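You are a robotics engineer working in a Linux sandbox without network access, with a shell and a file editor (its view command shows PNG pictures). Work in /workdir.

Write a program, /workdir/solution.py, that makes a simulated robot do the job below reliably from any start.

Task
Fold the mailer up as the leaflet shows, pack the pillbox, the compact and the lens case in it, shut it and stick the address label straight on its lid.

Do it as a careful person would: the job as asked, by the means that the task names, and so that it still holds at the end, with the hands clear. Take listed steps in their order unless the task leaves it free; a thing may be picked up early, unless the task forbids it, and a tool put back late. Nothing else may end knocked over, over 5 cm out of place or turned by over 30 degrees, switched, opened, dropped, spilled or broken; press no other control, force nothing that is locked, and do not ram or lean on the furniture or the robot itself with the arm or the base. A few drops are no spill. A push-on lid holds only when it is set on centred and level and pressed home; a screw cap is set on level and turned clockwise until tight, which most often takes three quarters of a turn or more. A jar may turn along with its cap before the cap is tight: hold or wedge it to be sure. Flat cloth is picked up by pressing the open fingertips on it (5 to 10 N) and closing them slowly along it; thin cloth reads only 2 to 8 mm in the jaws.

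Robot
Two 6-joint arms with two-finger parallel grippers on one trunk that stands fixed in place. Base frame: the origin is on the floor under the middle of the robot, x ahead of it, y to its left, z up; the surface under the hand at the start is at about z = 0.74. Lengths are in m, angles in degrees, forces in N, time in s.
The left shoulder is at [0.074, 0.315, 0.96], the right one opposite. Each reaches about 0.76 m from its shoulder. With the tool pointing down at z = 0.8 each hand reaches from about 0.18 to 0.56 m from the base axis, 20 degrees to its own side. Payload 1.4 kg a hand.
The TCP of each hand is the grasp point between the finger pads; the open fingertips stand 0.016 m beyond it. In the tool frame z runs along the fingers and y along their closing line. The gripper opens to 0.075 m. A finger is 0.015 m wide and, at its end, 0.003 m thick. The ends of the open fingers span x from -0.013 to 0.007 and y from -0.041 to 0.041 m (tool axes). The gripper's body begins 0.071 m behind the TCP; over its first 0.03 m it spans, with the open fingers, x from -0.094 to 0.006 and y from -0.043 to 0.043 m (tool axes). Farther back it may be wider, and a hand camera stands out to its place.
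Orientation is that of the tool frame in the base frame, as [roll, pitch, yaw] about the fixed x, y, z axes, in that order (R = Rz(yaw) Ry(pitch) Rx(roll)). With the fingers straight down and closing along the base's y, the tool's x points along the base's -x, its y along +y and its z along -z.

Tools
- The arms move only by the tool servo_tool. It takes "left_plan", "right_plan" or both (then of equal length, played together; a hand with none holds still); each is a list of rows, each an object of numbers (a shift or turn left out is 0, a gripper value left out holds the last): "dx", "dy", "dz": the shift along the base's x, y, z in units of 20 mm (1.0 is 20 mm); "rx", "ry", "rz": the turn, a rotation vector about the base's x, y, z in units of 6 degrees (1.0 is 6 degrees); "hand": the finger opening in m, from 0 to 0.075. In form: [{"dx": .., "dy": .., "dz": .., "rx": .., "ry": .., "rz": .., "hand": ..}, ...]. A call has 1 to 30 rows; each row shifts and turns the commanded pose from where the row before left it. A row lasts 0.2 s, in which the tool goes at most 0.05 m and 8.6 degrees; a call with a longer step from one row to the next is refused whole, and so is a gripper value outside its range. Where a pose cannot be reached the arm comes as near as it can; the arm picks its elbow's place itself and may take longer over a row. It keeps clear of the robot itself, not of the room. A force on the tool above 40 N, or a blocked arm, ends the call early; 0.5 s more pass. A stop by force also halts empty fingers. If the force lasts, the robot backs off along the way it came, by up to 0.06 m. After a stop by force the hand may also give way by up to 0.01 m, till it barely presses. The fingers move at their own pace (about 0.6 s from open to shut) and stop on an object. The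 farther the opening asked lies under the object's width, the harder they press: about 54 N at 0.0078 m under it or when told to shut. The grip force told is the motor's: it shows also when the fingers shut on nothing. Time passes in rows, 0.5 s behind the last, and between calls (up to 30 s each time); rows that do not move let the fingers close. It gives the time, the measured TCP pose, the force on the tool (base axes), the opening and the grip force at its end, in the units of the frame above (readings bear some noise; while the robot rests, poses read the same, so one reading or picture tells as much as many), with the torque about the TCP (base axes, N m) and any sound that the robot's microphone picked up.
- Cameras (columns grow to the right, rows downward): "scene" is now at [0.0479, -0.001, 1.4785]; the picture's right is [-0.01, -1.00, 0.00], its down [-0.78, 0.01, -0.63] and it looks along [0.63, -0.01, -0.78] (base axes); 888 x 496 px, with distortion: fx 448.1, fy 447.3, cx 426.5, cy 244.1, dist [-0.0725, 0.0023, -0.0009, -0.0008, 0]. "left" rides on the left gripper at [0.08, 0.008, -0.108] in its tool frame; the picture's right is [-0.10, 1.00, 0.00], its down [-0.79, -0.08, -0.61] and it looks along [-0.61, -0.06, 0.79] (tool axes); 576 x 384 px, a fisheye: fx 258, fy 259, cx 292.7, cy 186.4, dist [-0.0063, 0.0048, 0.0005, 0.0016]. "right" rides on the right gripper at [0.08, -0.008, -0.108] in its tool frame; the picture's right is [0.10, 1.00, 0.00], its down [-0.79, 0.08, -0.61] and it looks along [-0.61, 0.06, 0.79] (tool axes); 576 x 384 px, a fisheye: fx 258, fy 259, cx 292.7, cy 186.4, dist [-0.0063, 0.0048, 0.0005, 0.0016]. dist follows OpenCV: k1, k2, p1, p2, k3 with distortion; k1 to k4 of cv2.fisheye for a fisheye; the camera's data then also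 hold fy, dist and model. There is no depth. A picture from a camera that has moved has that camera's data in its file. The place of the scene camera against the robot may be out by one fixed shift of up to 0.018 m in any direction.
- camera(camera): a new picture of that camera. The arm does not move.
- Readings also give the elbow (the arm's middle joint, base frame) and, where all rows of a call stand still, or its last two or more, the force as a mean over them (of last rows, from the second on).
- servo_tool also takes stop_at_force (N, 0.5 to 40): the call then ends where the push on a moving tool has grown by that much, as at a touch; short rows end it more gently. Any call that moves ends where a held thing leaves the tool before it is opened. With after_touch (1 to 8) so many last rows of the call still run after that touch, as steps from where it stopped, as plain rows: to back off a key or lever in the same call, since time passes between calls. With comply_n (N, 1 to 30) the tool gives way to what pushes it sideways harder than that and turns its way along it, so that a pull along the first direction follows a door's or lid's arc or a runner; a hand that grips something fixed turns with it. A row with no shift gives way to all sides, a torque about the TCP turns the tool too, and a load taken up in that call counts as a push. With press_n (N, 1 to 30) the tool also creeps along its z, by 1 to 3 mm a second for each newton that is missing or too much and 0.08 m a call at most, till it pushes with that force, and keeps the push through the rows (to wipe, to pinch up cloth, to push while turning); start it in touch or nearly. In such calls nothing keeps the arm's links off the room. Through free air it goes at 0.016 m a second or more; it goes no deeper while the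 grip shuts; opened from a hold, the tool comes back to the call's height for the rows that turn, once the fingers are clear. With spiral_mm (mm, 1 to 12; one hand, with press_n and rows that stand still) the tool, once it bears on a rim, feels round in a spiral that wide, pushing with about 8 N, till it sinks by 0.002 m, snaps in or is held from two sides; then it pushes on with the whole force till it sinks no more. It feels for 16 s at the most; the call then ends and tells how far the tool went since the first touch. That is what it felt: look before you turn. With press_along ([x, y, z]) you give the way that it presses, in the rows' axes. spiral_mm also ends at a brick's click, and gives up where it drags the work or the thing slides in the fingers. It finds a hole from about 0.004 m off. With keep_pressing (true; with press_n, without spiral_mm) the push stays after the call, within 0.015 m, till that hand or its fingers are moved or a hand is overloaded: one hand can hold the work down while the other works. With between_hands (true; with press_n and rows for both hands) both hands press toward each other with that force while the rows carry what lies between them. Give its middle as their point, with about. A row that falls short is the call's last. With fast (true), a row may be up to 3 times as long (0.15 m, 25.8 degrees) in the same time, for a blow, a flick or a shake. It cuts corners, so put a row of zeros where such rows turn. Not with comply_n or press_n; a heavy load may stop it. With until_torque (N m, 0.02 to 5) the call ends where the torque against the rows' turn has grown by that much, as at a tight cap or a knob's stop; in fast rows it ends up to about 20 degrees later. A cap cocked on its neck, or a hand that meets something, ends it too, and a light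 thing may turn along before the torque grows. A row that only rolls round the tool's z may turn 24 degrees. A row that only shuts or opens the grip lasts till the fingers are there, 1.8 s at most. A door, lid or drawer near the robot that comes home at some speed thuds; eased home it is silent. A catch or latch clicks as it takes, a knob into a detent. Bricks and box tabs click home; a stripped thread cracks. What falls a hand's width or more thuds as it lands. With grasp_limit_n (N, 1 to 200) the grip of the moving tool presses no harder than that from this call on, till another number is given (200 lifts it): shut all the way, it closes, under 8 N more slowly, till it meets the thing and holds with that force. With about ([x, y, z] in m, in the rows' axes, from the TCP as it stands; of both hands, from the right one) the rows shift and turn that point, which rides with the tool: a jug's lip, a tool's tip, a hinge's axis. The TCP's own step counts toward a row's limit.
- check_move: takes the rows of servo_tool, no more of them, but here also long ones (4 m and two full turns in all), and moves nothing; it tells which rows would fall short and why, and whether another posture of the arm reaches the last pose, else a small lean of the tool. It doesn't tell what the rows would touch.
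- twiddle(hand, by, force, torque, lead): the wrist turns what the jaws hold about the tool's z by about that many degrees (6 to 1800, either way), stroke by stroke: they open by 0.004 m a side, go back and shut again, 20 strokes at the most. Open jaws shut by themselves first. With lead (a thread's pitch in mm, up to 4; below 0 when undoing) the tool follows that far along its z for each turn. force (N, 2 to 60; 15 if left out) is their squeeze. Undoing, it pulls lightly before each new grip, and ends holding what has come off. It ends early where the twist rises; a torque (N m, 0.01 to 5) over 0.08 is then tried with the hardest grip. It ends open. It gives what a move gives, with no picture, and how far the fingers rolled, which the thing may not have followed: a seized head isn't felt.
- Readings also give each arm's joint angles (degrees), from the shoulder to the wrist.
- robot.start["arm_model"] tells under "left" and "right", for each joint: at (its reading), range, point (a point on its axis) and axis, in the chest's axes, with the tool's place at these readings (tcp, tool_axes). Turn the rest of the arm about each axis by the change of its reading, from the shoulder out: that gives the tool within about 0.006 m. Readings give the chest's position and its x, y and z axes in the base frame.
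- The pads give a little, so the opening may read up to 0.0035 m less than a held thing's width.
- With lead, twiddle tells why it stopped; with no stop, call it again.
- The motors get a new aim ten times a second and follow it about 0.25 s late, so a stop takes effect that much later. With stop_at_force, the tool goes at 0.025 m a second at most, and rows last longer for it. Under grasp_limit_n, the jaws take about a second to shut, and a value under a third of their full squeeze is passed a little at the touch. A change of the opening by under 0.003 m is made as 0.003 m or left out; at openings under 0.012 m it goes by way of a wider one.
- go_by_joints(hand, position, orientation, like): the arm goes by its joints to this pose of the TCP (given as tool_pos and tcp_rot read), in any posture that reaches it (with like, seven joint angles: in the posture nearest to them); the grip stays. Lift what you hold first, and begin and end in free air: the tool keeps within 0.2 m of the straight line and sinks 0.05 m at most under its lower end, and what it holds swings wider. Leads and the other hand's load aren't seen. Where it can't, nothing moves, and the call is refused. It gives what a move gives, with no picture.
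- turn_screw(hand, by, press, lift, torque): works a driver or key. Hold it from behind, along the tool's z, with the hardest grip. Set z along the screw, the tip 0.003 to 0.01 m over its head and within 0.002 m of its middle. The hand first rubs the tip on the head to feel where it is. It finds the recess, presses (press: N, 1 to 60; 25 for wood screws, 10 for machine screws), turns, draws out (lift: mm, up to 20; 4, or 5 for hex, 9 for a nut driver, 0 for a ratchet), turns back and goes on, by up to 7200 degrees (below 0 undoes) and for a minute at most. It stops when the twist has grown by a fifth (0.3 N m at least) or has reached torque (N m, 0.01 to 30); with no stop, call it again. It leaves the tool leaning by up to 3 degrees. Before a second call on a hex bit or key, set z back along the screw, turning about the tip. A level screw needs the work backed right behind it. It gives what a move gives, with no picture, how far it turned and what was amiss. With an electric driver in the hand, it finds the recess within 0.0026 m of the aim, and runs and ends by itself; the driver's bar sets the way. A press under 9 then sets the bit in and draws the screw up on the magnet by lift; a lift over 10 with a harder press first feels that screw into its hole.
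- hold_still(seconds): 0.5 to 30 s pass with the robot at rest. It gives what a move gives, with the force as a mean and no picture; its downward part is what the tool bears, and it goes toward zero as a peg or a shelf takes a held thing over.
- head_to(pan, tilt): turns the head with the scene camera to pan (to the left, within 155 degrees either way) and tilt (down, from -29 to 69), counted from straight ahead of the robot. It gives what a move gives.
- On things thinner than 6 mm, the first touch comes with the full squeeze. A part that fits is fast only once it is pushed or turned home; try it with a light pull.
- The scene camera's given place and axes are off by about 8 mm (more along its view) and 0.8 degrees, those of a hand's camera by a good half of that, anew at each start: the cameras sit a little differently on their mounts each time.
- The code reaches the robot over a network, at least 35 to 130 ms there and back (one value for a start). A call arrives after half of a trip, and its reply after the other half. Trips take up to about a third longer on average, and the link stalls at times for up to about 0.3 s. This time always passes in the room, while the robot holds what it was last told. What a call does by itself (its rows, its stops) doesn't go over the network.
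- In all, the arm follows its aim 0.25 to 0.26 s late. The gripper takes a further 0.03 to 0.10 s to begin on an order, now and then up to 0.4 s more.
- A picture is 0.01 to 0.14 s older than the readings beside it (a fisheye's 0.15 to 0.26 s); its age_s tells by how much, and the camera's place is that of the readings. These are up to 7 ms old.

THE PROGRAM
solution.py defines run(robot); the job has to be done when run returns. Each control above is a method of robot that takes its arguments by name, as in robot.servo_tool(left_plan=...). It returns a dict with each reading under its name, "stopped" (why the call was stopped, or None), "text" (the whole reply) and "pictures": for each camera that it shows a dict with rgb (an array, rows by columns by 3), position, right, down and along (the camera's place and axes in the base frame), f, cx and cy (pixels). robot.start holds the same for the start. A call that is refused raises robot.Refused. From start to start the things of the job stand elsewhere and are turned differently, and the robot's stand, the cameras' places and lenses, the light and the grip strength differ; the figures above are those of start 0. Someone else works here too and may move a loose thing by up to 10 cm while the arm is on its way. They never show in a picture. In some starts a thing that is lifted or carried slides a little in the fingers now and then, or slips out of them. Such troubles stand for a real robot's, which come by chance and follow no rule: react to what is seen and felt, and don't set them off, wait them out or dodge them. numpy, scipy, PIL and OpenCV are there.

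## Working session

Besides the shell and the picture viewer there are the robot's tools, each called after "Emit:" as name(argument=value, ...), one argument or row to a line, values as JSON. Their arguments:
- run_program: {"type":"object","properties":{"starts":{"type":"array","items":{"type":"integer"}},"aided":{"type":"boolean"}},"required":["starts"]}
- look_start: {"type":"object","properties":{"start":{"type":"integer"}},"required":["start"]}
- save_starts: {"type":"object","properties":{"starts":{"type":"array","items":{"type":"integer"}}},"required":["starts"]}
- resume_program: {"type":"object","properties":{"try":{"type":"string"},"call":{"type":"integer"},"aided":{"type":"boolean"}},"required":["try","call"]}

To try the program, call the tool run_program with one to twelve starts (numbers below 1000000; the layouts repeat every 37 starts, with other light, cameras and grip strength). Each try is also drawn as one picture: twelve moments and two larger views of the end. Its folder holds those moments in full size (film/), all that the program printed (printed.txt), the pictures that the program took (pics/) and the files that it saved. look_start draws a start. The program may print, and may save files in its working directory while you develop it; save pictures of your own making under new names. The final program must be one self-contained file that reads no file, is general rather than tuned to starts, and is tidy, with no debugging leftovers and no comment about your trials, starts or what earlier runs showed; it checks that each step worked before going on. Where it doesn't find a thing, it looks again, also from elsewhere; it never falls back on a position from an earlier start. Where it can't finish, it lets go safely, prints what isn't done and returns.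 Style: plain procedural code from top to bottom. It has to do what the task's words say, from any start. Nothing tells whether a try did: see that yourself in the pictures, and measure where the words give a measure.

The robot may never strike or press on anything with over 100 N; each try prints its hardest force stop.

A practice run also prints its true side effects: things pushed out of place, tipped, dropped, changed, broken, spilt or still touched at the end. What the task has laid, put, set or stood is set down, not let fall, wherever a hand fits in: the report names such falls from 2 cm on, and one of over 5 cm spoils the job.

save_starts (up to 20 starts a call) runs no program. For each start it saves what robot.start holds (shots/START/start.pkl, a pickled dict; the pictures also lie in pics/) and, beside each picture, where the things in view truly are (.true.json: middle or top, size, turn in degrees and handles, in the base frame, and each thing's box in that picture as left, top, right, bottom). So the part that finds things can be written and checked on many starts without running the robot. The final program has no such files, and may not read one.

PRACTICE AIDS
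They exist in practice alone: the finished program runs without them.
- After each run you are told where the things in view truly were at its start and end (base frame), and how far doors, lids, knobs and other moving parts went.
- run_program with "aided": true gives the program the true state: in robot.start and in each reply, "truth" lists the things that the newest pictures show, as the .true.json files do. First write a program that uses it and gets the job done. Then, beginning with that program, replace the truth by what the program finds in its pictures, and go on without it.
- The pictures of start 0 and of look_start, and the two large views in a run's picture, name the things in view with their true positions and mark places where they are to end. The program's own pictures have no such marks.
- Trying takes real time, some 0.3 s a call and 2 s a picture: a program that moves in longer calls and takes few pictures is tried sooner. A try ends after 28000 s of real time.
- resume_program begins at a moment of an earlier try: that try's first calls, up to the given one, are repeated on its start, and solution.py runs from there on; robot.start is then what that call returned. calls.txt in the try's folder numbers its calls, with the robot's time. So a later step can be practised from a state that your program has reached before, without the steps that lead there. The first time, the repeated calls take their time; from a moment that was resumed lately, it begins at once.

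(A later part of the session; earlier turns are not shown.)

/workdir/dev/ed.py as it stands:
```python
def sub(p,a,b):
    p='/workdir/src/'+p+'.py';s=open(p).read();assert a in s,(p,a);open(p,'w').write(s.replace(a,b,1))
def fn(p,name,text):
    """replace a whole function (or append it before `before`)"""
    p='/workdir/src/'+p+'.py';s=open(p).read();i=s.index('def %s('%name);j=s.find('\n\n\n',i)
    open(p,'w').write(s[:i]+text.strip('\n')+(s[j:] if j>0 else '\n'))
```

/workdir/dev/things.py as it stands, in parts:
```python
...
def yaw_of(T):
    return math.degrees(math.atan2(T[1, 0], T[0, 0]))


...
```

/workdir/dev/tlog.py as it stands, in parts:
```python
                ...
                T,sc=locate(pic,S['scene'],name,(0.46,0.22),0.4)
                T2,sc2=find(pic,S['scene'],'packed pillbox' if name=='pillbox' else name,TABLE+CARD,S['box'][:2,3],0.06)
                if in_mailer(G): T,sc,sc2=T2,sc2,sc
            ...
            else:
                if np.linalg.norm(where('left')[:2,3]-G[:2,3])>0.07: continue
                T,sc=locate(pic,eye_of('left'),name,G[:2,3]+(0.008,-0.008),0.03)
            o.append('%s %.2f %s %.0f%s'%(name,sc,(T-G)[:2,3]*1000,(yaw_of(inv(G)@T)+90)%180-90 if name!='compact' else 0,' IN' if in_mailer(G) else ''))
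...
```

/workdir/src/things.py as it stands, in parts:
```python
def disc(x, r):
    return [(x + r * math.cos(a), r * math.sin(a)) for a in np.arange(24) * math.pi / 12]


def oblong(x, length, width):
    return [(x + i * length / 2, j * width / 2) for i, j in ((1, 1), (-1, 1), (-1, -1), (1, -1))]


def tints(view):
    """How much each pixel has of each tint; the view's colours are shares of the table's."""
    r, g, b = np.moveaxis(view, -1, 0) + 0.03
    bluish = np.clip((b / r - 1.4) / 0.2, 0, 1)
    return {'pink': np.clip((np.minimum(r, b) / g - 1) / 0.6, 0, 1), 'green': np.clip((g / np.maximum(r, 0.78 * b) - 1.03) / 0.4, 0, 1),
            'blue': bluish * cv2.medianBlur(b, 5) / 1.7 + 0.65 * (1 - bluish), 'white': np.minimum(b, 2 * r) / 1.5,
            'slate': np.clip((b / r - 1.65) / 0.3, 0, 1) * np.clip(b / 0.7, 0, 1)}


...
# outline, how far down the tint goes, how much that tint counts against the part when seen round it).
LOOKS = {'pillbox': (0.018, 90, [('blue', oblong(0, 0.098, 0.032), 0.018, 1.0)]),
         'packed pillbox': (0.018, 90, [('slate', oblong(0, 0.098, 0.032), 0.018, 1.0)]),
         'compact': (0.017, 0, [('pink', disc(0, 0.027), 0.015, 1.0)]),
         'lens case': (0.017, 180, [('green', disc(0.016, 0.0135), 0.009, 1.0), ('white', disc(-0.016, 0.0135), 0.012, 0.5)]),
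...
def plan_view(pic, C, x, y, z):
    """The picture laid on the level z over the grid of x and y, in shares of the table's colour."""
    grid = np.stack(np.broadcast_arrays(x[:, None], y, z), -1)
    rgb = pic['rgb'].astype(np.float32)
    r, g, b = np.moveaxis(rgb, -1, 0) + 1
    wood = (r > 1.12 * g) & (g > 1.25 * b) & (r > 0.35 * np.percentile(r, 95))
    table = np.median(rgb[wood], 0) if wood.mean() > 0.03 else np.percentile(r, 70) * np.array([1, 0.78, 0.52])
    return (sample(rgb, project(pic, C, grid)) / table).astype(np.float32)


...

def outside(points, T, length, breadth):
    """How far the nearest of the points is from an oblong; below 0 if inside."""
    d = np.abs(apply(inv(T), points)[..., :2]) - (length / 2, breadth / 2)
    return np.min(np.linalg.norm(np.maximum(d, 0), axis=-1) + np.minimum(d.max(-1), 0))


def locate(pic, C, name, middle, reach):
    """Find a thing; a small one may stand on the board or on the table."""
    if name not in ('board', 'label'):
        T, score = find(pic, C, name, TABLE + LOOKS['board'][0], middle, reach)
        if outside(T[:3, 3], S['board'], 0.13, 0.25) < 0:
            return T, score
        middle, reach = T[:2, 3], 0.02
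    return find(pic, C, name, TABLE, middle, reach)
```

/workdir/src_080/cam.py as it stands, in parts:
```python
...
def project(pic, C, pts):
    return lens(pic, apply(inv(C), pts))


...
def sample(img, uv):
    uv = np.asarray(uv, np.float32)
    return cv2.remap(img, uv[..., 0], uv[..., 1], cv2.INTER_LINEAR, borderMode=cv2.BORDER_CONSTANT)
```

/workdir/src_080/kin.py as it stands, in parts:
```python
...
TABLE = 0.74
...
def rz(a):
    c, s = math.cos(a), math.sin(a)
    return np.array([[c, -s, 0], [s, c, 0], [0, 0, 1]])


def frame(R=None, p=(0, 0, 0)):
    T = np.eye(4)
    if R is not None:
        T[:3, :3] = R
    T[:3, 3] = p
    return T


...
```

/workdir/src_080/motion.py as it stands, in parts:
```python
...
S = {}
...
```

```bash
cd /workdir && python3 - <<'EOF'
exec(open('/workdir/dev/ed.py').read())
fn('things','tints','''def tints(view):
    """How much each pixel has of each tint; the view's colours are shares of the table's."""
    r, g, b = np.moveaxis(view, -1, 0) + 0.03
    return {'pink': np.clip((np.minimum(r, b) / g - 1) / 0.6, 0, 1), 'green': np.clip((g / np.maximum(r, 0.78 * b) - 1.03) / 0.4, 0, 1),
            'blue': np.clip((b / r - 1.45) / 0.35, 0, 1) * b / 1.3, 'white': np.minimum(b, 2 * r) / 1.5,
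            'slate': np.clip((b / r - 1.65) / 0.3, 0, 1) * np.clip(b / 0.7, 0, 1), 'ink': -np.log(np.maximum(b, 0.4)) / 0.2}
''')
sub('things',"""         'packed pillbox': (0.018, 90, [('slate', oblong(0, 0.098, 0.032), 0.018, 1.0)]),
""","")
sub('things',"[('blue', oblong(0, 0.098, 0.032), 0.018, 1.0)]","[('blue', oblong(0, 0.098, 0.032), 0.018, 0.8), ('ink', oblong(0, 0.094, 0.01), 0, 1.0)]")
s=open('/workdir/dev/tlog.py').read()
s=s.replace("""'packed pillbox' if name=='pillbox' else name""","name")
open('/workdir/dev/tlog.py','w').write(s)
EOF
python3 dev/tthings.py;python3 dev/tlog.py 078_start39 080_start38 080_start42 080_start43 080_start48 | cut -c1-70
```

```text
board score [0.16, 0.23, 0.4, 0.75, 0.85] false [nan, nan, nan, nan] err [15. 33. 37. 41. nan] t 0.4 worst [ 7 17  1] [ 2 12 22] yaw [ 1.5 11.   nan]
label score [0.14, 0.16, 0.18, 0.69, 0.93] false [nan, nan, nan, nan] err [ 16. 272. 292. 309. 310.] t 0.7 worst [18 27 17] [27 17 18] yaw [ 1.  42.5 43.5]
pillbox score [0.48, 0.5, 0.51, 0.78, 1.01] false [0.51, 0.64, 0.65, 0.7] err [ 16. 256. 389. 390. 447.] t 0.5 worst [ 7  1 17] [25 36  7] yaw [ 1.  25.5 42. ]
compact score [0.01, 0.02, 0.09, 0.73, 0.8] false [0.02, 0.04, 0.04, nan] err [ 16.  36.  49. 321.  nan] t 0.0 worst [17  7  1] [ 7 12 24] yaw [19. 45. nan]
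lens case score [0.26, 0.31, 0.33, 0.93, 1.03] false [0.29, 0.34, 0.34, 0.34] err [ 15.  35. 371. 478. 559.] t 0.5 worst [ 1 16 25] [25 16  1] yaw [ 2.  43.  43.5]
078_start39 26 left pillbox 0.36 [-27. -39.] 76
078_start39 27 scene (0.57) | pillbox 0.12 [ -6.8 -21.4] 74 IN | (0.00
078_start39 29 scene (0.58) | pillbox 0.48 [-22.8 -21.4] 0 IN
078_start39 34 scene (0.19) | compact 0.19 [35.3  3.8] 0 IN
078_start39 36 scene (0.58) | pillbox 0.42 [-23.7 -28.2] -4 IN | (0.46
078_start39 41 scene (0.23) | lens case 0.21 [67.5 61.8] -74 IN
078_start39 43 scene (0.45) | compact 0.45 [ 0.5 -1.2] 0 IN | (0.83) |
080_start38 68 left pillbox 0.39 [ 12. -23.] 49
080_start38 69 scene (0.34) | pillbox 0.31 [27.5 58.8] 53 IN | (0.00) 
080_start38 71 scene (0.39) | pillbox 0.28 [18.5 55.8] -27 IN
080_start42 66 left pillbox 0.49 [ 7. -1.] -2
080_start42 68 scene (0.10) | pillbox 0.90 [ 7.4 -2.9] -2 | (0.00) | c
080_start42 71 left pillbox 0.65 [ 9. -2.] -2
080_start42 77 scene (0.44) | pillbox 0.33 [38.5 53.3] 54 IN | (0.00) 
080_start42 79 scene (0.62) | pillbox 0.63 [-20.5  17.3] -2 IN
080_start43 55 left pillbox 0.36 [-23. -25.] 62
080_start43 57 scene (0.01) | pillbox 0.65 [-8.   8.5] 0 | (0.00) | co
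080_start48 84 left pillbox 0.70 [ -6. -11.] 2
080_start48 85 scene (0.38) | pillbox 0.20 [33.2  7. ] -24 IN | (0.01)
080_start48 87 scene (0.43) | pillbox 0.21 [-41.8  58. ] 48 IN
```

```bash
cd /workdir && python3 - <<'EOF'
exec(open('/workdir/dev/ed.py').read())
fn('things','tints','''def tints(view):
    """How much each pixel has of each tint; the view's colours are shares of the table's."""
    r, g, b, ink = np.moveaxis(view + np.float32((0.03, 0.03, 0.03, 0)), -1, 0)
    bluish = np.clip((b / r - 1.45) / 0.25, 0, 1)
    return {'pink': np.clip((np.minimum(r, b) / g - 1) / 0.6, 0, 1), 'green': np.clip((g / np.maximum(r, 0.78 * b) - 1.03) / 0.4, 0, 1),
            'blue': bluish * np.minimum(b / 1.3, 1), 'white': np.minimum(b, 2 * r) / 1.5,
            'slate': np.clip((b / r - 1.65) / 0.3, 0, 1) * np.clip(b / 0.7, 0, 1), 'ink': bluish * np.minimum(ink / 0.1, 2)}
''')
sub('things',"""    return (sample(rgb, project(pic, C, grid)) / table).astype(np.float32)""","""    level = cv2.GaussianBlur(g + b, (0, 0), 0.6)
    ink = cv2.GaussianBlur(1 - level / cv2.morphologyEx(level, cv2.MORPH_CLOSE, np.ones((5, 5))), (0, 0), 0.8)
    return sample(np.dstack([rgb / table, ink]).astype(np.float32), project(pic, C, grid))""")
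sub('things',"0.018, 0.8), ('ink'","0.018, 0.3), ('ink'")
EOF
python3 dev/tthings.py;python3 dev/tlog.py 078_start39 080_start38 080_start42 080_start43 080_start48 | cut -c1-70
```

```text
board score [0.16, 0.23, 0.4, 0.75, 0.85] false [nan, nan, nan, nan] err [15. 33. 37. 41. nan] t 0.4 worst [ 7 17  1] [ 2 12 22] yaw [ 1.5 11.   nan]
label score [0.14, 0.16, 0.18, 0.69, 0.93] false [nan, nan, nan, nan] err [ 16. 272. 292. 309. 310.] t 0.7 worst [18 27 17] [27 17 18] yaw [ 1.  42.5 43.5]
pillbox score [0.27, 0.37, 0.5, 0.74, 0.83] false [0.46, 0.57, 0.63, 0.73] err [ 17.  39. 145. 183. 550.] t 0.4 worst [ 7  1 23] [16 23  1] yaw [ 1.  38.5 42.5]
compact score [0.01, 0.02, 0.09, 0.73, 0.8] false [0.02, 0.04, 0.04, nan] err [ 15.  36.  49. 321.  nan] t 0.1 worst [17  7  1] [ 7 12 24] yaw [19. 45. nan]
lens case score [0.26, 0.31, 0.33, 0.93, 1.03] false [0.29, 0.34, 0.34, 0.34] err [ 15.  35. 371. 478. 559.] t 0.5 worst [ 1 16 25] [25 16  1] yaw [ 2.  43.  43.5]
078_start39 26 left pillbox 0.64 [-9.  7.] 1
078_start39 27 scene (0.59) | pillbox 0.14 [ 35.2 -38.4] 87 IN | (0.00
078_start39 29 scene (0.87) | pillbox 0.86 [-22.8  -1.4] 2 IN
078_start39 34 scene (0.19) | compact 0.19 [35.3  3.8] 0 IN
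078_start39 36 scene (0.70) | pillbox 0.71 [-19.7  -1.2] -2 IN | (0.46
078_start39 41 scene (0.23) | lens case 0.21 [67.5 61.8] -74 IN
078_start39 43 scene (0.45) | compact 0.45 [ 0.5 -1.2] 0 IN | (0.83) |
080_start38 68 left pillbox 0.59 [-6.  8.] 0
080_start38 69 scene (0.65) | pillbox 0.12 [37.5 40.8] -82 IN | (0.00)
080_start38 71 scene (0.68) | pillbox 0.68 [-1.5  0.8] 0 IN
080_start42 66 left pillbox 0.62 [ 8. -1.] -2
080_start42 68 scene (0.10) | pillbox 0.78 [ 5.4 -3.9] -2 | (0.00) | c
080_start42 71 left pillbox 0.65 [ 9. -2.] -2
080_start42 77 scene (0.73) | pillbox 0.19 [ 38.5 -36.7] 24 IN | (0.00
080_start42 79 scene (0.80) | pillbox 0.80 [-22.5   0.3] -2 IN
080_start43 55 left pillbox 0.70 [4. 4.] -0
080_start43 57 scene (0.02) | pillbox 0.74 [8.  4.5] 0 | (0.00) | comp
080_start48 84 left pillbox 0.70 [-13.   1.] 1
080_start48 85 scene (0.48) | pillbox 0.11 [39.2 46. ] -67 IN | (0.01)
080_start48 87 scene (0.66) | pillbox 0.66 [-0.8 -0. ] 1 IN
```

```bash
cd /workdir && python3 - <<'EOF'
s=open('src/things.py').read()
i=s.index('def tints');j=s.index('def outside')
s=s[:i]+'''def tints(view):
    """How much each pixel has of each tint; the view's colours are shares of the table's."""
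    r, g, b, ink = np.moveaxis(view + np.float32((0.03, 0.03, 0.03, 0)), -1, 0)
    pale, deep = np.clip((b / r - 1.45) / 0.25, 0, 1), np.clip((b / r - 1.65) / 0.3, 0, 1)
    return {'pink': np.clip((np.minimum(r, b) / g - 1) / 0.6, 0, 1), 'green': np.clip((g / np.maximum(r, 0.78 * b) - 1.03) / 0.4, 0, 1),
            'blue': deep * b / 1.7, 'slate': deep * np.minimum(b / 0.7, 1), 'pale': pale * np.minimum(b / 1.3, 1),
            'ink': pale * np.minimum(ink / 0.1, 2), 'white': np.minimum(b, 2 * r) / 1.5}


# For each thing: the height of its top, and how far either way it may be turned.
STANDS = {'pillbox': (0.018, 90), 'compact': (0.017, 0), 'lens case': (0.017, 180), 'board': (0.01, 90), 'label': (0.075, 90)}
# How things look: the least score to trust, and the parts of the top, each as (tint, outline, how far down the tint
# goes, how much it counts against the part when seen beside it).
LOOKS = {'pillbox': (0.72, [('blue', oblong(0, 0.098, 0.032), 0.018, 0.5)]),
         'pillbox close by': (0.35, [('pale', oblong(0, 0.098, 0.032), 0.018, 0.3), ('ink', oblong(0, 0.094, 0.01), 0, 1)]),
         'pillbox in the mailer': (0.35, [('slate', oblong(0, 0.098, 0.032), 0.018, 1)]),
         'compact': (0.22, [('pink', disc(0, 0.027), 0.015, 1)]),
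         'lens case': (0.45, [('green', disc(0.016, 0.0135), 0.009, 1), ('white', disc(-0.016, 0.0135), 0.012, 0.5)]),
         'board': (0.35, [('slate', oblong(0, 0.126, 0.246), 0, 0.5)]),
         'label': (0.35, [('white', oblong(0, 0.09, 0.06), 0, 1), ('slate', oblong(0.072, 0.045, 0.11), 0, 0)])}


def plan_view(pic, C, x, y, z):
    """The picture laid on the level z over the grid of x and y: its colours in shares of the table's, and its thin dark strokes."""
    grid = np.stack(np.broadcast_arrays(x[:, None], y, z), -1)
    rgb = pic['rgb'].astype(np.float32)
    r, g, b = np.moveaxis(rgb, -1, 0) + 1
    wood = (r > 1.12 * g) & (g > 1.25 * b) & (r > 0.35 * np.percentile(r, 95))
    table = np.median(rgb[wood], 0) if wood.mean() > 0.03 else np.percentile(r, 70) * np.array([1, 0.78, 0.52])
    level = cv2.GaussianBlur(g + b, (0, 0), 0.6)
    ink = cv2.GaussianBlur(1 - level / cv2.morphologyEx(level, cv2.MORPH_CLOSE, np.ones((5, 5))), (0, 0), 0.8)
    return sample(np.dstack([rgb / table, ink]).astype(np.float32), project(pic, C, grid))


def match(pic, C, parts, z, middle, reach, step, turns):
    """The pose within reach of middle at which the parts of a top, on the level z, fit best, and its score."""
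    half = int((max(np.linalg.norm(part[1], axis=1).max() for part in parts) + 0.03) / step)
    line = np.arange(-half - int(reach / step), half + int(reach / step) + 1) * step
    tint = tints(plan_view(pic, C, middle[0] + line, middle[1] + line, z))
    slant = np.clip((C[:2, 3] - middle) / (C[2, 3] - z), -1, 1)

    def area(points):
        corners = cv2.convexHull(np.round((points[:, ::-1] / step + half) * 16).astype(np.int32))
        return cv2.fillPoly(np.zeros((2 * half + 1,) * 2, np.uint8), [corners], 255, cv2.LINE_AA, 4).astype(np.float32)

    def mean(colour, mask):
        return cv2.matchTemplate(tint[colour], mask / mask.sum(), cv2.TM_CCORR)

    best = (None, -9)
    for turn in turns:
        R, score = rz(math.radians(turn)), 1
        for colour, outline, depth, against in parts:
            top = np.array(outline) @ R[:2, :2].T
            whole = np.r_[top, top + depth * slant]
            beside = np.maximum(*(mean(colour, area(np.r_[whole, whole + side * R[:2, 1]]) - area(whole)) for side in (0.006, -0.006)))
            score = score * np.maximum(mean(colour, area(top)) - against * beside, 0) ** (1 / len(parts))
        i, j = np.unravel_index(score.argmax(), score.shape)
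        if score[i, j] > best[1]:
            best = frame(R, (middle[0] + line[half + i], middle[1] + line[half + j], z)), float(score[i, j])
    return best


def find(pic, C, name, base, middle, reach, how=''):
    """Pose of the top of a thing that stands on the level base, and how sure that is (1 is sure enough)."""
    (height, turn), (least, parts) = STANDS[name], LOOKS.get(name + how, LOOKS[name])
    T, _ = match(pic, C, parts, base + height, middle, reach, 0.003, np.arange(-turn, turn + 1, 6))
    turns = yaw_of(T) + (np.arange(-6, 6.1, 0.5) if turn else np.zeros(1))
    T, score = match(pic, C, parts, base + height, T[:2, 3], 0.008, 0.001, turns)
    return T, score / least


'''+s[j:]
i=s.index('def locate')
s=s[:i]+'''def locate(pic, C, name, middle, reach, how=''):
    """Find a thing; a small one may stand on the board or on the table."""
    if name not in ('board', 'label'):
        T, sure = find(pic, C, name, TABLE + STANDS['board'][0], middle, reach, how)
        if outside(T[:3, 3], S['board'], 0.13, 0.25) < 0:
            return T, sure
        middle, reach = T[:2, 3], 0.02
    return find(pic, C, name, TABLE, middle, reach, how)
'''
open('src/things.py','w').write(s)
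s=open('/workdir/dev/tlog.py').read()
s=s.replace("S['box'][:2,3],0.06)","S['box'][:2,3],0.06,' in the mailer')").replace("(0.008,-0.008),0.03)","(0.008,-0.008),0.03,' close by')").replace(">0.07: continue",">0.1: continue")
open('/workdir/dev/tlog.py','w').write(s)
EOF
python3 dev/tthings.py;python3 dev/tlog.py 078_start39 080_start38 080_start42 080_start43 080_start48 | cut -c1-170
```

```text
board score [0.46, 0.66, 1.13, 2.14, 2.43] false [nan, nan, nan, nan] err [15. 33. 37. 41. nan] t 0.4 worst [ 7 17  1] [ 2 12 22] yaw [ 1.5 21.5  nan]
label score [0.41, 0.45, 0.5, 1.98, 2.66] false [nan, nan, nan, nan] err [ 16. 272. 292. 309. 310.] t 0.6 worst [18 27 17] [27 17 18] yaw [ 1.  42.5 43.5]
pillbox score [0.72, 0.73, 0.77, 1.34, 1.66] false [0.76, 0.85, 0.86, 0.9] err [ 16.  33.  39.  81. 104.] t 0.3 worst [ 7  1 23] [ 1 23 12] yaw [ 1.  18.  18.5]
compact score [0.05, 0.07, 0.42, 3.33, 3.64] false [0.08, 0.18, 0.2, nan] err [ 15.  36.  49. 321.  nan] t 0.1 worst [17  7  1] [ 7 12 24] yaw [19. 45. nan]
lens case score [0.58, 0.68, 0.71, 2.07, 2.29] false [0.64, 0.76, 0.77, 0.77] err [ 15.  35. 369. 484. 557.] t 0.6 worst [ 1 16 25] [25 16  1] yaw [ 2.5 37.5 40.5]
078_start39 26 left pillbox 1.82 [-9.  7.] 1 | compact 2.37 [-12.   9.] 0
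078_start39 27 scene (0.41) | pillbox 0.55 [ 45.2 -37.4] 75 IN | (0.00) | compact 0.10 [-440.4 -250.7] 0 | (0.32) | lens case 0.59 [ 213.6 -259.7] -24
078_start39 29 scene (1.14) | pillbox 2.65 [-0.8 -1.4] 0 IN
078_start39 34 scene (0.85) | compact 0.86 [35.3  3.8] 0 IN
078_start39 36 scene (0.94) | pillbox 2.58 [-0.7 -0.2] 1 IN | (2.11) | compact 2.12 [ 0.3 -1.2] 0 IN
078_start39 41 scene (0.51) | lens case 0.47 [67.5 61.8] -74 IN
078_start39 43 scene (2.03) | compact 2.03 [ 0.5 -1.2] 0 IN | (1.84) | lens case 1.84 [ 6.5 -3.2] -6 IN
080_start38 68 left pillbox 1.68 [-6.  8.] 0 | compact 3.52 [-2. 10.] 0
080_start38 69 scene (0.75) | pillbox 0.27 [38.5 44.8] 52 IN | (0.00) | compact 0.05 [-371.5  255.3] 0 | (0.34) | lens case 0.52 [  -3.5 -399.7] 60
080_start38 71 scene (0.86) | pillbox 2.25 [-4.5  1.8] 3 IN
080_start42 66 left pillbox 1.77 [ 8. -1.] -2 | compact 3.42 [10.  0.] 0
080_start42 68 scene (0.00) | pillbox 1.54 [ 6.4 -2.9] -2 | (0.00) | compact 3.32 [ 9.4 -1.9] 0 | (0.36) | lens case 2.07 [11.4 -0.9] 0
080_start42 71 left pillbox 1.85 [ 9. -2.] -2
080_start42 77 scene (1.01) | pillbox 0.44 [24.5 25.3] -53 IN | (0.00) | compact 0.07 [-297.6 -324.9] 0
080_start42 79 scene (0.87) | pillbox 2.29 [-4.5 -0.7] 2 IN
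080_start42 81 left compact 1.71 [9. 0.] 0
080_start43 55 left pillbox 1.99 [4. 4.] -0 | compact 3.09 [0. 4.] 0
080_start43 57 scene (0.00) | pillbox 1.23 [6.  3.5] 0 | (0.00) | compact 3.76 [3.  2.5] 0 | (0.44) | lens case 2.08 [3.  2.5] -2
080_start48 84 left pillbox 1.99 [-13.   1.] 1 | compact 3.84 [-15.   0.] 0
080_start48 85 scene (0.36) | pillbox 0.45 [22.2 34. ] -51 IN | (0.04) | compact 0.05 [-321.7  198.6] 0 | (0.41) | lens case 0.74 [ 213.3 -543.4] 84
080_start48 87 scene (0.75) | pillbox 1.90 [-3.8 -1. ] 0 IN
```

```bash
cd /workdir && for s in 38 42 43 48; do echo "## $s"; grep -E '>>|narrow|click|TROUBLE|locking|SAID' runs/080_start$s*/log.txt | sed -n '/locking the right/,$p' | grep -v 'press 2[47].*g 0.02' | sed -E 's/^[0-9]+\/[0-9]+ //; s/>> [0-9]+ //; s/ (left|right) at//; s/  +/ /g; s/\[ /[/g' | awk '/^narrow/{printf "n(%s>%s,%s) ",$2*1e4,$3*1e4,$4;next}{print}' | grep -v -E '^left|was moved|pillbox' | cut -c1-150; done
```

```text
## 38
===== locking the right side wall 06:19:36
astride [49.4 -84.3 38.5] rot [-0.1 -2.5 -0.2] Fz 12.1 g 0.0156 6.3 [90.4, 38.7, 127.5]
n(104>120,12.8) SAID stopped in row 4 (right hand): the held thing left the tool; the commanded pose is now the measured one
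n(100>103,6.1) press 14 [51.2 -87.9 20.7] rot [-1.5 -2.2 0.2] Fz 19.1 g 0.0106 6.5 [90.4, 60.1, 119.3]
press 20 [49.9 -89.1 19.1] rot [-1.7 -1.6 0.3] Fz 25.5 g 0.0106 6.9 [90.4, 61.1, 118.5]
SAID stopped in row 5 (right hand): the held thing left the tool; the commanded pose is now the measured one
press 24 [44.9 -91.2 12.9] rot [-1.8 -0.6 0. ] Fz 29.7 g 0.0101 5.5 [90.4, 63.2, 116.5]
SAID stopped in row 6 (right hand): the held thing left the tool; the commanded pose is now the measured one
press 27 [46.3 -90.8 13.5] rot [-2.3 -0.5 0.6] Fz 29.3 g 0.0103 6.5 [90.4, 66.1, 113.7]
SAID stopped in row 5 (right hand): the held thing left the tool; the commanded pose is now the measured one
n(104>101,2.5) SAID heard: click, click
press 14 [43.6 -87. 16.8] rot [-0.9 -0.5 -0.2] Fz 21.5 g 0.0101 1.1 [90.4, 83.0, 97.4]
===== locking the left side wall 06:23:14
SAID stopped in row 30 (left hand): the held thing left the tool; the commanded pose is now the measured one
astride [45.6 82.8 42.6] rot [0.2 -2.1 0.4] Fz 10.5 g 0.0158 9.1 [90.5, 28.4, 133.6]
n(104>130,16.6) n(100>115,12.7) n(96>108,10.6) SAID stopped in row 3 (left hand): the held thing left the tool; the commanded pose is now the measured
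press 14 [46.5 83.6 30.1] rot [1. -2.8 0.7] Fz 24.5 g 0.0084 51.1 [90.5, 56.5, 122.9]
press 20 [44.5 85.2 24.9] rot [1.3 -2.5 0.7] Fz 27.9 g 0.0084 51.2 [90.5, 57.2, 122.3]
press 24 [43.8 83.9 24.9] rot [1.3 -2.6 0.5] Fz 32.1 g 0.0084 50.5 [90.5, 56.8, 122.6]
press 27 [43.4 85.6 23.4] rot [1.8 -2.8 0.9] Fz 33.9 g 0.0086 51.6 [90.5, 57.9, 121.6]
SAID stopped in row 2 (left hand): the held thing left the tool; the commanded pose is now the measured one
n(104>110,2.6) press 14 [45. 82.1 19.2] rot [-0.5 -1.3 0.3] Fz 18.8 g 0.0106 0.5 [90.0, 69.3, 109.5]
SAID stopped in row 2 (left hand): the held thing left the tool; the commanded pose is now the measured one
press 20 [45.4 83.4 18.7] rot [1. -1.8 -0.2] Fz 25.9 g 0.0113 4.0 [90.3, 68.8, 110.0]
press 24 [41.1 82.8 13.1] rot [0. -1. 0.2] Fz 29.3 g 0.0108 2.3 [89.9, 69.7, 109.2]
press 27 [42. 85. 12.9] rot [1.2 -0.8 -0.1] Fz 28.6 g 0.011 3.1 [90.2, 69.0, 109.9]
n(104>98,1.7) SAID heard: click, click
press 14 [42.4 82.4 17. ] rot [0. -0.6 0.3] Fz 20.1 g 0.0096 1.0 [90.0, 81.5, 98.9]
## 42
===== locking the right side wall 06:19:29
astride [52.4 -81.6 42.1] rot [0. -3.4 0.2] Fz 10.7 g 0.0157 7.5 [90.4, 33.5, 130.0]
n(104>123,14.6) n(100>112,9.1) press 14 [53.5 -82.1 21.7] rot [-0.8 -3.3 0.2] Fz 18.2 g 0.0107 5.6 [90.4, 58.3, 120.3]
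SAID stopped in row 5 (right hand): the held thing left the tool; the commanded pose is now the measured one
press 20 [50.9 -80.3 18.8] rot [-0.4 -2.2 1.1] Fz 25.2 g 0.0088 51.7 [90.4, 59.3, 120.3]
press 24 [42.6 -79.6 11.3] rot [-0.5 -1.1 1.5] Fz 26.5 g 0.0085 52.7 [90.4, 59.1, 120.4]
press 27 [45.7 -79.6 12.7] rot [-0.2 -1.3 1.3] Fz 31.0 g 0.0086 51.9 [90.4, 60.2, 119.4]
n(104>110,2.3) press 14 [41. -79.1 17.2] rot [-0.2 -0.6 0.5] Fz 25.8 g 0.011 2.7 [90.4, 68.7, 109.9]
press 20 [39. -80. 12.6] rot [-1.4 0.1 1.4] Fz 28.7 g 0.0114 4.9 [90.4, 68.7, 109.9]
SAID stopped in row 7 (right hand): the held thing left the tool; the commanded pose is now the measured one
press 24 [35.6 -77.8 9.3] rot [0.1 0.4 0.9] Fz 35.0 g 0.0109 1.9 [90.3, 69.4, 109.2]
SAID stopped in row 8 (right hand): the force on the tool passed its limit at 40 N (the readings are from after the stop); the commanded pose is now t
press 27 [43.7 -79.4 20.5] rot [0. -0.2 0. ] Fz 5.0 g 0.011 3.6 [90.4, 68.6, 109.9]
SAID stopped in row 7 (right hand): the held thing left the tool; the commanded pose is now the measured one
n(104>109,0.0) SAID heard: click, click
press 14 [39.4 -79.1 14.8] rot [-0.2 -0.5 0.9] Fz 25.1 g 0.0102 1.7 [90.4, 90.5, 89.9]
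===== locking the left side wall 06:24:16
SAID stopped in row 30 (left hand): the held thing left the tool; the commanded pose is now the measured one
astride [47.7 79.9 44. ] rot [-0.2 -2.9 0.2] Fz 13.9 g 0.017 13.8 [90.5, 21.3, 136.5]
n(104>134,22.0) n(100>115,9.9) n(96>110,12.1) press 14 [49.3 82. 22.7] rot [0.9 -3.5 0.5] Fz 19.6 g 0.0102 8.2 [90.4, 59.2, 120.2]
press 20 [48.3 83. 21.2] rot [1. -3. 0.3] Fz 25.9 g 0.0102 7.5 [90.4, 60.6, 119.0]
SAID stopped in row 5 (left hand): the held thing left the tool; the commanded pose is now the measured one
press 24 [45.6 85.3 16.1] rot [1.6 -2.2 -0.4] Fz 29.7 g 0.0086 52.1 [90.4, 60.5, 119.2]
press 27 [44.9 85.3 15.4] rot [2. -2. -0.3] Fz 30.0 g 0.009 52.2 [90.4, 61.2, 118.4]
n(104>110,3.7) SAID heard: click, click
SAID stopped in row 6 (left hand): the held thing left the tool; the commanded pose is now the measured one
press 14 [44.4 80. 17.7] rot [-0.5 -1.3 0.6] Fz 21.8 g 0.0107 0.8 [90.4, 83.1, 97.3]
SAID stopped in row 2 (left hand): the held thing left the tool; the commanded pose is now the measured one
## 43
===== locking the right side wall 06:18:43
SAID stopped in row 30 (right hand): the held thing left the tool; the commanded pose is now the measured one
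astride [46.3 -82.6 43.4] rot [-0.3 -2.2 -0.3] Fz 9.4 g 0.0151 5.4 [90.4, 39.2, 126.5]
n(104>111,10.2) SAID stopped in row 3 (right hand): the held thing left the tool; the commanded pose is now the measured one
SAID stopped in row 2 (right hand): the held thing left the tool; the commanded pose is now the measured one
SAID stopped in row 7 (right hand): the held thing left the tool; the commanded pose is now the measured one
press 14 [47.2 -81.7 21.5] rot [-1.1 -2.6 -0.1] Fz 17.4 g 0.0105 2.3 [90.0, 67.5, 111.7]
press 20 [45.3 -80.8 19. ] rot [-1.1 -1.9 0.3] Fz 23.5 g 0.0106 1.8 [90.2, 72.8, 106.7]
press 24 [42.6 -80.2 15.4] rot [0.4 -1.5 -0.1] Fz 26.7 g 0.0105 1.6 [90.0, 72.5, 107.0]
press 27 [40.3 -82.1 11.3] rot [-1.9 -0.2 0.8] Fz 28.1 g 0.0106 2.3 [90.4, 77.5, 102.1]
SAID stopped in row 4 (right hand): the held thing left the tool; the commanded pose is now the measured one
n(104>105,0.8) press 14 [38.8 -83.9 17.7] rot [-1.3 0.5 1. ] Fz 21.6 g 0.0111 2.9 [90.4, 68.7, 110.1]
SAID heard: click, click
press 20 [38.8 -84.3 16.3] rot [-2.2 -0.2 1.2] Fz 25.6 g 0.0111 3.2 [90.4, 80.2, 99.8]
SAID stopped in row 5 (right hand): the held thing left the tool; the commanded pose is now the measured one
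===== locking the left side wall 06:22:42
SAID stopped in row 30 (left hand): the held thing left the tool; the commanded pose is now the measured one
SAID stopped in row 5 (left hand): the held thing left the tool; the commanded pose is now the measured one
astride [46.7 82.5 34.6] rot [0.1 -2. -0.3] Fz 8.9 g 0.0148 4.1 [90.4, 42.2, 127.0]
SAID stopped in row 4 (left hand): the held thing left the tool; the commanded pose is now the measured one
SAID stopped in row 3 (left hand): the held thing left the tool; the commanded pose is now the measured one
n(104>113,6.6) SAID stopped in row 6 (left hand): the held thing left the tool; the commanded pose is now the measured one
SAID heard: click, click
press 14 [48.9 84. 19.4] rot [1.3 -2.5 0.2] Fz 20.3 g 0.0104 1.8 [89.9, 80.3, 99.9]
## 48
===== locking the right side wall 06:18:22
SAID stopped in row 30 (right hand): the held thing left the tool; the commanded pose is now the measured one
SAID stopped in row 5 (right hand): the held thing left the tool; the commanded pose is now the measured one
astride [47.4 -81.8 33. ] rot [0.5 -2.1 -0.6] Fz 6.3 g 0.0154 1.9 [90.4, 42.5, 125.8]
SAID stopped in row 4 (right hand): the held thing left the tool; the commanded pose is now the measured one
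n(104>112,5.2) SAID stopped in row 8 (right hand): the held thing left the tool; the commanded pose is now the measured one
press 14 [46.9 -82. 20.5] rot [-0.3 -2.4 -0.6] Fz 23.4 g 0.0109 3.0 [90.3, 69.2, 109.3]
press 20 [45. -83.3 17.6] rot [-0.8 -1.4 -0.2] Fz 27.0 g 0.0088 58.9 [90.4, 68.6, 111.4]
press 24 [41.3 -83.3 13.8] rot [-0.8 -1. 0.2] Fz 30.4 g 0.0084 58.4 [90.1, 67.5, 112.5]
press 27 [43. -84.3 13.6] rot [-1. -0.8 0.4] Fz 32.4 g 0.0084 58.7 [90.4, 68.2, 111.8]
n(104>105,0.7) press 14 [40.2 -80.8 18.1] rot [-0. -0.1 0.4] Fz 27.1 g 0.0112 3.7 [90.5, 68.7, 109.6]
press 20 [39. -82.9 14. ] rot [-1. 0. 0.8] Fz 28.9 g 0.0115 5.5 [90.5, 68.7, 109.7]
press 24 [36.9 -81.4 13.2] rot [-0. -0.1 0.6] Fz 33.0 g 0.0109 2.3 [90.4, 69.3, 109.1]
press 27 [38.1 -83.3 12.8] rot [-1. 0.1 0.7] Fz 34.7 g 0.0115 6.3 [90.5, 68.7, 109.6]
n(104>98,1.7) SAID heard: click, click
press 14 [39.4 -80.9 15.9] rot [-0.1 -0.3 0.3] Fz 24.6 g 0.0098 3.5 [90.4, 89.9, 90.5]
===== locking the left side wall 06:23:05
astride [45.6 82.6 40.3] rot [-0.1 -1.9 0.6] Fz 13.3 g 0.0161 10.8 [90.5, 27.7, 133.7]
n(104>119,12.8) n(100>112,11.1) SAID stopped in row 6 (left hand): the held thing left the tool; the commanded pose is now the measured one
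press 14 [48.3 83.3 20.4] rot [0.9 -2.5 0.9] Fz 20.2 g 0.0088 58.6 [90.4, 60.4, 119.3]
press 20 [47.2 82.9 18.6] rot [0.5 -2.2 0.7] Fz 25.6 g 0.0088 58.7 [90.4, 60.5, 119.1]
press 24 [44.1 82.4 13.6] rot [0.8 -1.4 -0.1] Fz 27.8 g 0.0084 59.1 [90.4, 60.0, 119.6]
press 27 [44.1 83.8 12.7] rot [0.8 -1.3 0.2] Fz 30.9 g 0.0084 58.8 [90.4, 60.7, 118.9]
n(104>109,3.2) SAID stopped in row 3 (left hand): the held thing left the tool; the commanded pose is now the measured one
press 14 [42.3 81.6 16.6] rot [-0.4 -0.2 0.1] Fz 22.5 g 0.0105 2.1 [90.4, 68.9, 109.9]
press 20 [41.6 82.3 15.4] rot [0.4 -0.4 -0.3] Fz 27.5 g 0.0109 5.3 [90.4, 68.6, 110.2]
press 24 [38.7 81.9 11. ] rot [-0.1 0.1 -0.4] Fz 28.0 g 0.0105 2.1 [90.0, 69.6, 109.2]
press 27 [38.7 83.3 10. ] rot [0.6 0.4 -0.5] Fz 33.2 g 0.0109 4.3 [90.4, 68.7, 110.1]
n(104>105,1.1) press 14 [41.5 81.8 16.4] rot [-0.3 -0.1 -0.1] Fz 24.5 g 0.0109 3.2 [90.4, 68.7, 109.8]
press 20 [40.8 82.4 14.3] rot [0.7 -0.1 -0.4] Fz 28.5 g 0.0112 5.2 [90.4, 68.7, 110.0]
press 24 [38.5 80.3 11.2] rot [-0.1 0. -0.6] Fz 30.3 g 0.0109 1.8 [90.4, 69.1, 109.5]
press 27 [38.1 83.2 10.2] rot [0.9 0.5 -0.7] Fz 32.8 g 0.0112 5.4 [90.4, 68.7, 109.9]
TROUBLE the left side wall has not locked
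astride [40.3 84.6 25. ] rot [-0.3 0.2 0.6] Fz 4.2 g 0.0143 0.8 [89.7, 63.3, 109.9]
n(104>105,1.5) press 14 [39.7 84.9 16.6] rot [0.7 -0.3 0.4] Fz 22.2 g 0.0109 3.3 [90.4, 68.7, 109.8]
press 20 [38.3 85.1 14. ] rot [1.6 -0. -0.4] Fz 29.0 g 0.0112 5.3 [90.4, 68.8, 109.8]
press 24 [36.7 84.1 11.2] rot [1.1 0. -0.2] Fz 29.9 g 0.0109 1.7 [90.4, 69.2, 109.3]
press 27 [36.2 85.2 10. ] rot [1.3 0.6 -0.3] Fz 32.5 g 0.0112 4.2 [90.4, 68.8, 109.7]
n(104>98,1.2) SAID heard: click, click
press 14 [39.7 84.3 14.5] rot [0.3 0.1 0.2] Fz 21.8 g 0.0098 1.2 [90.4, 86.8, 93.6]
```

```bash
cd /workdir && ls runs | wc -l; grep -o -h -E "grasp_limit_n=[0-9.a-z_]+" runs/*/solution.py | sort | uniq -c | sort -rn | head; for d in runs/0[3-7]*; do if grep -q -E "grasp_limit_n=([1-9]|[a-z_]+)[,)]" $d/solution.py 2>/dev/null; then echo $d $(grep -E "grasp_limit_n=([1-9]|[a-z_]+)[,)]" $d/solution.py | head -3 | cut -c1-140); fi; done; ls /workdir /workdir/dev
```

```text
92
    198 grasp_limit_n=200
     14 grasp_limit_n=15
     14 grasp_limit_n=13
     11 grasp_limit_n=25
      2 grasp_limit_n=4
      1 grasp_limit_n=5
runs/058_start0 ask(0.016,grasp_limit_n=200);ask(0.009,8,grasp_limit_n=5)
runs/074_start39 stay(hand, 4, 0.0, grasp_limit_n=4)
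runs/075_start39 stay(hand, 4, 0.0, grasp_limit_n=4)
/workdir:
__pycache__
dev
pics
runs
shots
solution.py
src
src_080
start0

/workdir/dev:
act.py
ang.py
b.sh
build.py
cam.py
card.py
clear.py
data.py
dbg.py
dry.py
ed.py
exp1.py
exp10.py
exp11.py
exp12.py
exp13.py
exp14.py
exp15.py
exp16.py
exp17.py
exp18.py
exp19.py
exp2.py
exp20.py
exp21.py
exp22.py
exp23.py
exp24.py
exp25.py
exp26.py
exp27.py
exp28.py
exp29.py
exp3.py
exp30.py
exp31.py
exp32.py
exp33.py
exp34.py
exp35.py
exp36.py
exp37.py
exp38.py
exp39.py
exp4.py
exp40.py
exp41.py
exp42.py
exp43.py
exp44.py
exp45.py
exp46.py
exp47.py
exp5.py
exp6.py
exp7.py
exp8.py
exp9.py
fake.py
flat.py
geo.py
kin.py
l.sh
last.sh
lay.pkl
lg.sh
lib.py
model.py
mont.py
motion.py
motion0.py
paths.py
pics.py
reach.py
show.py
sl.py
t1.py
t10.py
t11.py
t12.py
t13.py
t14.py
t15.py
t16.py
t17.py
t18.py
t19.py
t2.py
t20.py
t21.py
t22.py
t23.py
t3.py
t4.py
t5.py
t6.py
t7.py
t8.py
t9.py
tc.py
tf.py
things.py
tips.py
tlog.py
tthings.py
```

```bash
cd /workdir && for d in 074_start39 075_start39 076_start39 077_start39; do echo "## $d"; grep -E '>>|narrow|click|TROUBLE|locking|SAID' runs/$d/log.txt | sed -E 's/^[0-9]+\/[0-9]+ //; s/>> [0-9]+ //; s/ (left|right) at//; s/  +/ /g; s/\[ /[/g' | grep -v SAID.st | cut -c1-130 | head -24; done; sed -n '/def seat_side/,/^def look_at/p' runs/075_start39/solution.py
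```

```text
## 074_start39
## 075_start39
===== locking the right side wall 05:14:02
astride [28.8 -82.5 24.4] rot [-0.3 -0.7 1. ] Fz 5.4 g 0.015 1.0 [90.3, 51.8, 120.8]
on strip [28. -83.6 18.4] rot [-0.7 -0.6 1. ] Fz 20.6 g 0.0133 1.3 [89.8, 69.1, 106.9]
press 15 [27.7 -83.4 17.6] rot [-0.8 -0.5 1. ] Fz 24.4 g 0.0133 1.2 [89.8, 69.5, 106.5]
nudged [28. -84.5 17.6] rot [-1.2 -0.6 1.2] Fz 23.8 g 0.0088 29.0 [90.4, 70.1, 110.0]
eased [28.9 -82.1 18.4] rot [-0.9 -1.2 0.8] Fz 23.7 g 0.0139 0.3 [89.8, 69.9, 105.3]
press 21 [26.2 -83.8 13.5] rot [-1.4 -0.4 1. ] Fz 26.7 g 0.0139 0.8 [89.8, 70.0, 105.3]
nudged [26.1 -83.8 13.8] rot [-1.4 -0.5 1. ] Fz 27.2 g 0.0133 2.1 [90.0, 69.6, 105.9]
eased [27. -81.4 14.2] rot [-1.1 -0.8 1. ] Fz 27.4 g 0.017 25.6 [90.2, 74.6, 95.7]
press 26 [23.6 -83.7 9.7] rot [-1.5 -0.1 1.2] Fz 32.1 g 0.017 24.9 [90.2, 74.2, 96.3]
nudged [23.6 -83.9 9.8] rot [-1.6 -0.1 1.1] Fz 30.1 g 0.0173 8.4 [89.9, 74.7, 95.9]
eased [23.7 -83.9 9.8] rot [-1.6 -0.1 1.1] Fz 32.1 g 0.0167 22.6 [90.3, 73.6, 97.3]
left [11.6 -86.1 102.5] rot [0.2 0.1 0.1] Fz -4.9 g 0.0452 0.1 [51.7, 41.8, 72.4]
TROUBLE the right side wall has not locked
astride [21.6 -83.6 19.1] rot [0.2 0.8 0.9] Fz 7.2 g 0.0133 0.4 [89.9, 63.9, 111.7]
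on strip [21.8 -84.4 16.9] rot [-0.7 0.3 1. ] Fz 23.2 g 0.0133 0.5 [90.2, 69.6, 106.3]
press 15 [21.3 -84.4 16.2] rot [-1.1 0.2 1. ] Fz 26.5 g 0.0133 1.5 [90.4, 69.0, 107.0]
nudged [21.3 -84.6 15.7] rot [-1.3 0.3 1.2] Fz 27.6 g 0.0126 5.2 [90.4, 68.9, 107.1]
eased [22.6 -85. 16.8] rot [-1.9 -0.4 1. ] Fz 28.0 g 0.0143 2.7 [90.4, 68.9, 107.2]
press 21 [19.8 -86.2 11.9] rot [-2.3 0.3 1.2] Fz 31.2 g 0.0143 2.4 [90.4, 68.9, 107.2]
nudged [19.7 -86. 11.7] rot [-2.2 0.4 1.4] Fz 30.1 g 0.0122 4.0 [90.4, 68.8, 107.6]
eased [20.3 -86.4 12. ] rot [-2.5 0.1 1.1] Fz 31.6 g 0.0139 2.5 [90.4, 68.9, 107.6]
press 26 [17.5 -88.5 8.9] rot [-2.8 0.7 1.2] Fz 36.1 g 0.0139 1.4 [90.4, 68.9, 107.6]
nudged [25.1 -82.9 21.1] rot [0. -0.1 0.1] Fz 6.4 g 0.0116 8.5 [90.4, 68.7, 109.0]
## 076_start39
===== locking the right side wall 05:27:33
astride [26.2 -82.9 26. ] rot [0.2 -0.1 0.4] Fz 7.3 g 0.015 2.7 [90.4, 48.7, 122.9]
narrow 0.0105 0.0105 5.5
narrow [26.6 -84.7 24.8] rot [-0.3 -0.1 0.3] Fz 6.8 g 0.0105 5.5 [90.4, 55.3, 121.7]
on strip [25.7 -85.6 17.7] rot [-0.9 -0.3 0.3] Fz 23.4 g 0.0099 1.7 [90.0, 69.2, 110.5]
twist 0.3 [26.7 -85.9 17.6] rot [-1.6 -0.1 0.8] Fz 25.1 g 0.0099 2.1 [90.4, 70.5, 109.6]
twist 0.6 [25.8 -86.9 16.9] rot [-2.2 0.1 1.2] Fz 24.2 g 0.0105 5.2 [90.4, 71.1, 109.0]
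twist 0.9 [25.3 -88. 16.2] rot [-2.7 0.3 1.4] Fz 25.3 g 0.0112 9.2 [90.4, 71.8, 108.3]
home [20.8 -86.2 10. ] rot [-2.3 1. 1. ] Fz 30.8 g 0.0099 1.2 [90.3, 72.8, 107.2]
narrow 0.0105 0.0102 0.7
narrow [27.6 -82.4 20.7] rot [0.2 0.6 0.6] Fz -4.7 g 0.0102 0.7 [90.1, 64.9, 114.2]
on strip [24.8 -82.8 15.6] rot [-0. 1.1 0.9] Fz 24.2 g 0.0102 1.5 [90.0, 72.4, 106.8]
twist 0.3 [27.7 -85.4 16.7] rot [-1.4 0.3 1.1] Fz 24.8 g 0.0105 2.6 [90.3, 75.8, 104.4]
twist 0.6 [27. -86.6 16. ] rot [-2.3 0.4 1.9] Fz 24.5 g 0.0109 5.1 [90.4, 76.9, 103.3]
twist 0.9 [26.2 -88. 13.8] rot [-2.8 0.6 2.2] Fz 26.6 g 0.0116 8.4 [90.4, 77.9, 102.4]
SAID heard: click, click
home [22.1 -84.5 9.4] rot [-1.8 1.2 1.3] Fz 31.6 g 0.0102 1.4 [90.3, 79.6, 100.0]
left [10.5 -85.7 104. ] rot [0.3 0.2 0.2] Fz -4.4 g 0.0452 0.0 [89.6, 78.6, 100.6]
===== locking the left side wall 05:31:17
astride [26. 85. 30.3] rot [0.6 -0.2 -0.2] Fz 10.7 g 0.0156 6.5 [90.5, 40.9, 128.0]
narrow 0.0105 0.0116 11.7
narrow 0.0109 0.0119 5.7
narrow 0.0105 0.0116 8.3
narrow 0.010100000000000001 0.0112 8.4
## 077_start39
===== locking the right side wall 05:36:10
astride [24.7 -83.1 25.5] rot [-0.3 0.3 0.9] Fz 7.0 g 0.0146 2.6 [90.4, 49.1, 123.0]
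narrow 0.0105 0.0105 2.9
narrow [25.3 -85.2 24.1] rot [-0.8 0.2 0.7] Fz 5.3 g 0.0105 2.9 [90.4, 57.2, 120.4]
on strip [25.8 -84.2 18.4] rot [-1.1 -0.3 0.6] Fz 23.2 g 0.0105 2.3 [90.4, 69.6, 109.6]
press 17 twist 0.3 [24. -81.8 17.5] rot [-1.8 0. 1.4] Fz 27.6 g 0.0105 3.4 [90.4, 71.4, 108.5]
press 20 twist 0.0 [21.6 -82.5 12.6] rot [-1.4 0.7 0.9] Fz 30.1 g 0.0105 2.9 [90.4, 71.7, 107.4]
press 22 twist 0.3 [22.6 -82.8 12.3] rot [-2.1 0.7 1.6] Fz 30.0 g 0.0105 4.0 [90.4, 74.2, 105.7]
press 24 twist 0.0 [21.1 -82.5 11.1] rot [-1.4 0.9 1. ] Fz 32.8 g 0.0105 3.2 [90.3, 74.5, 104.6]
narrow 0.0105 0.0105 0.6
narrow [27. -82. 20.7] rot [0.3 0.5 0.6] Fz -5.2 g 0.0105 0.6 [90.1, 65.5, 113.3]
on strip [25.2 -81.1 17.3] rot [-0.3 0.5 1. ] Fz 22.0 g 0.0105 1.6 [90.4, 72.7, 106.4]
press 17 twist 0.3 [25.2 -81.1 16.5] rot [-1.1 0.2 1.7] Fz 26.9 g 0.0109 4.0 [90.4, 76.1, 103.8]
press 20 twist 0.0 [23. -81.4 12.8] rot [-1. 0.7 1.2] Fz 28.2 g 0.0105 2.4 [90.4, 76.7, 102.5]
press 22 twist 0.3 [23.1 -81.8 11.7] rot [-1.3 1. 1.8] Fz 28.0 g 0.0109 2.6 [90.4, 79.2, 100.5]
SAID heard: click, click
press 24 twist 0.0 [20.8 -80.2 10.2] rot [-1.3 1.2 1.5] Fz 31.9 g 0.0109 3.0 [90.4, 79.5, 100.3]
eased [26.6 -79.3 18.2] rot [0.2 0.2 0.9] Fz 5.5 g 0.0214 0.7 [90.1, 78.8, 100.4]
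home 18 0 [23.6 -79.2 13.4] rot [0. 0.9 1.3] Fz 28.1 g 0.0218 0.7 [90.4, 79.9, 100.2]
home 18 6 [22.9 -74.8 15.3] rot [0.6 0.7 1.7] Fz 27.8 g 0.0221 2.8 [90.5, 80.6, 99.4]
home 22 8 [21.2 -75. 10.5] rot [0.6 1.3 1.8] Fz 29.8 g 0.0221 3.5 [90.5, 82.4, 97.7]
home 24 0 [19.8 -81.8 7.3] rot [-0.2 1.9 1.3] Fz 31.3 g 0.0214 0.0 [90.4, 83.4, 96.9]
left [9.4 -85.7 104.6] rot [0.1 0.4 0.1] Fz -4.1 g 0.0456 0.0 [89.6, 82.5, 96.8]
===== locking the left side wall 05:40:27grep: runs/074_start39/log.txt: No such file or directory
```

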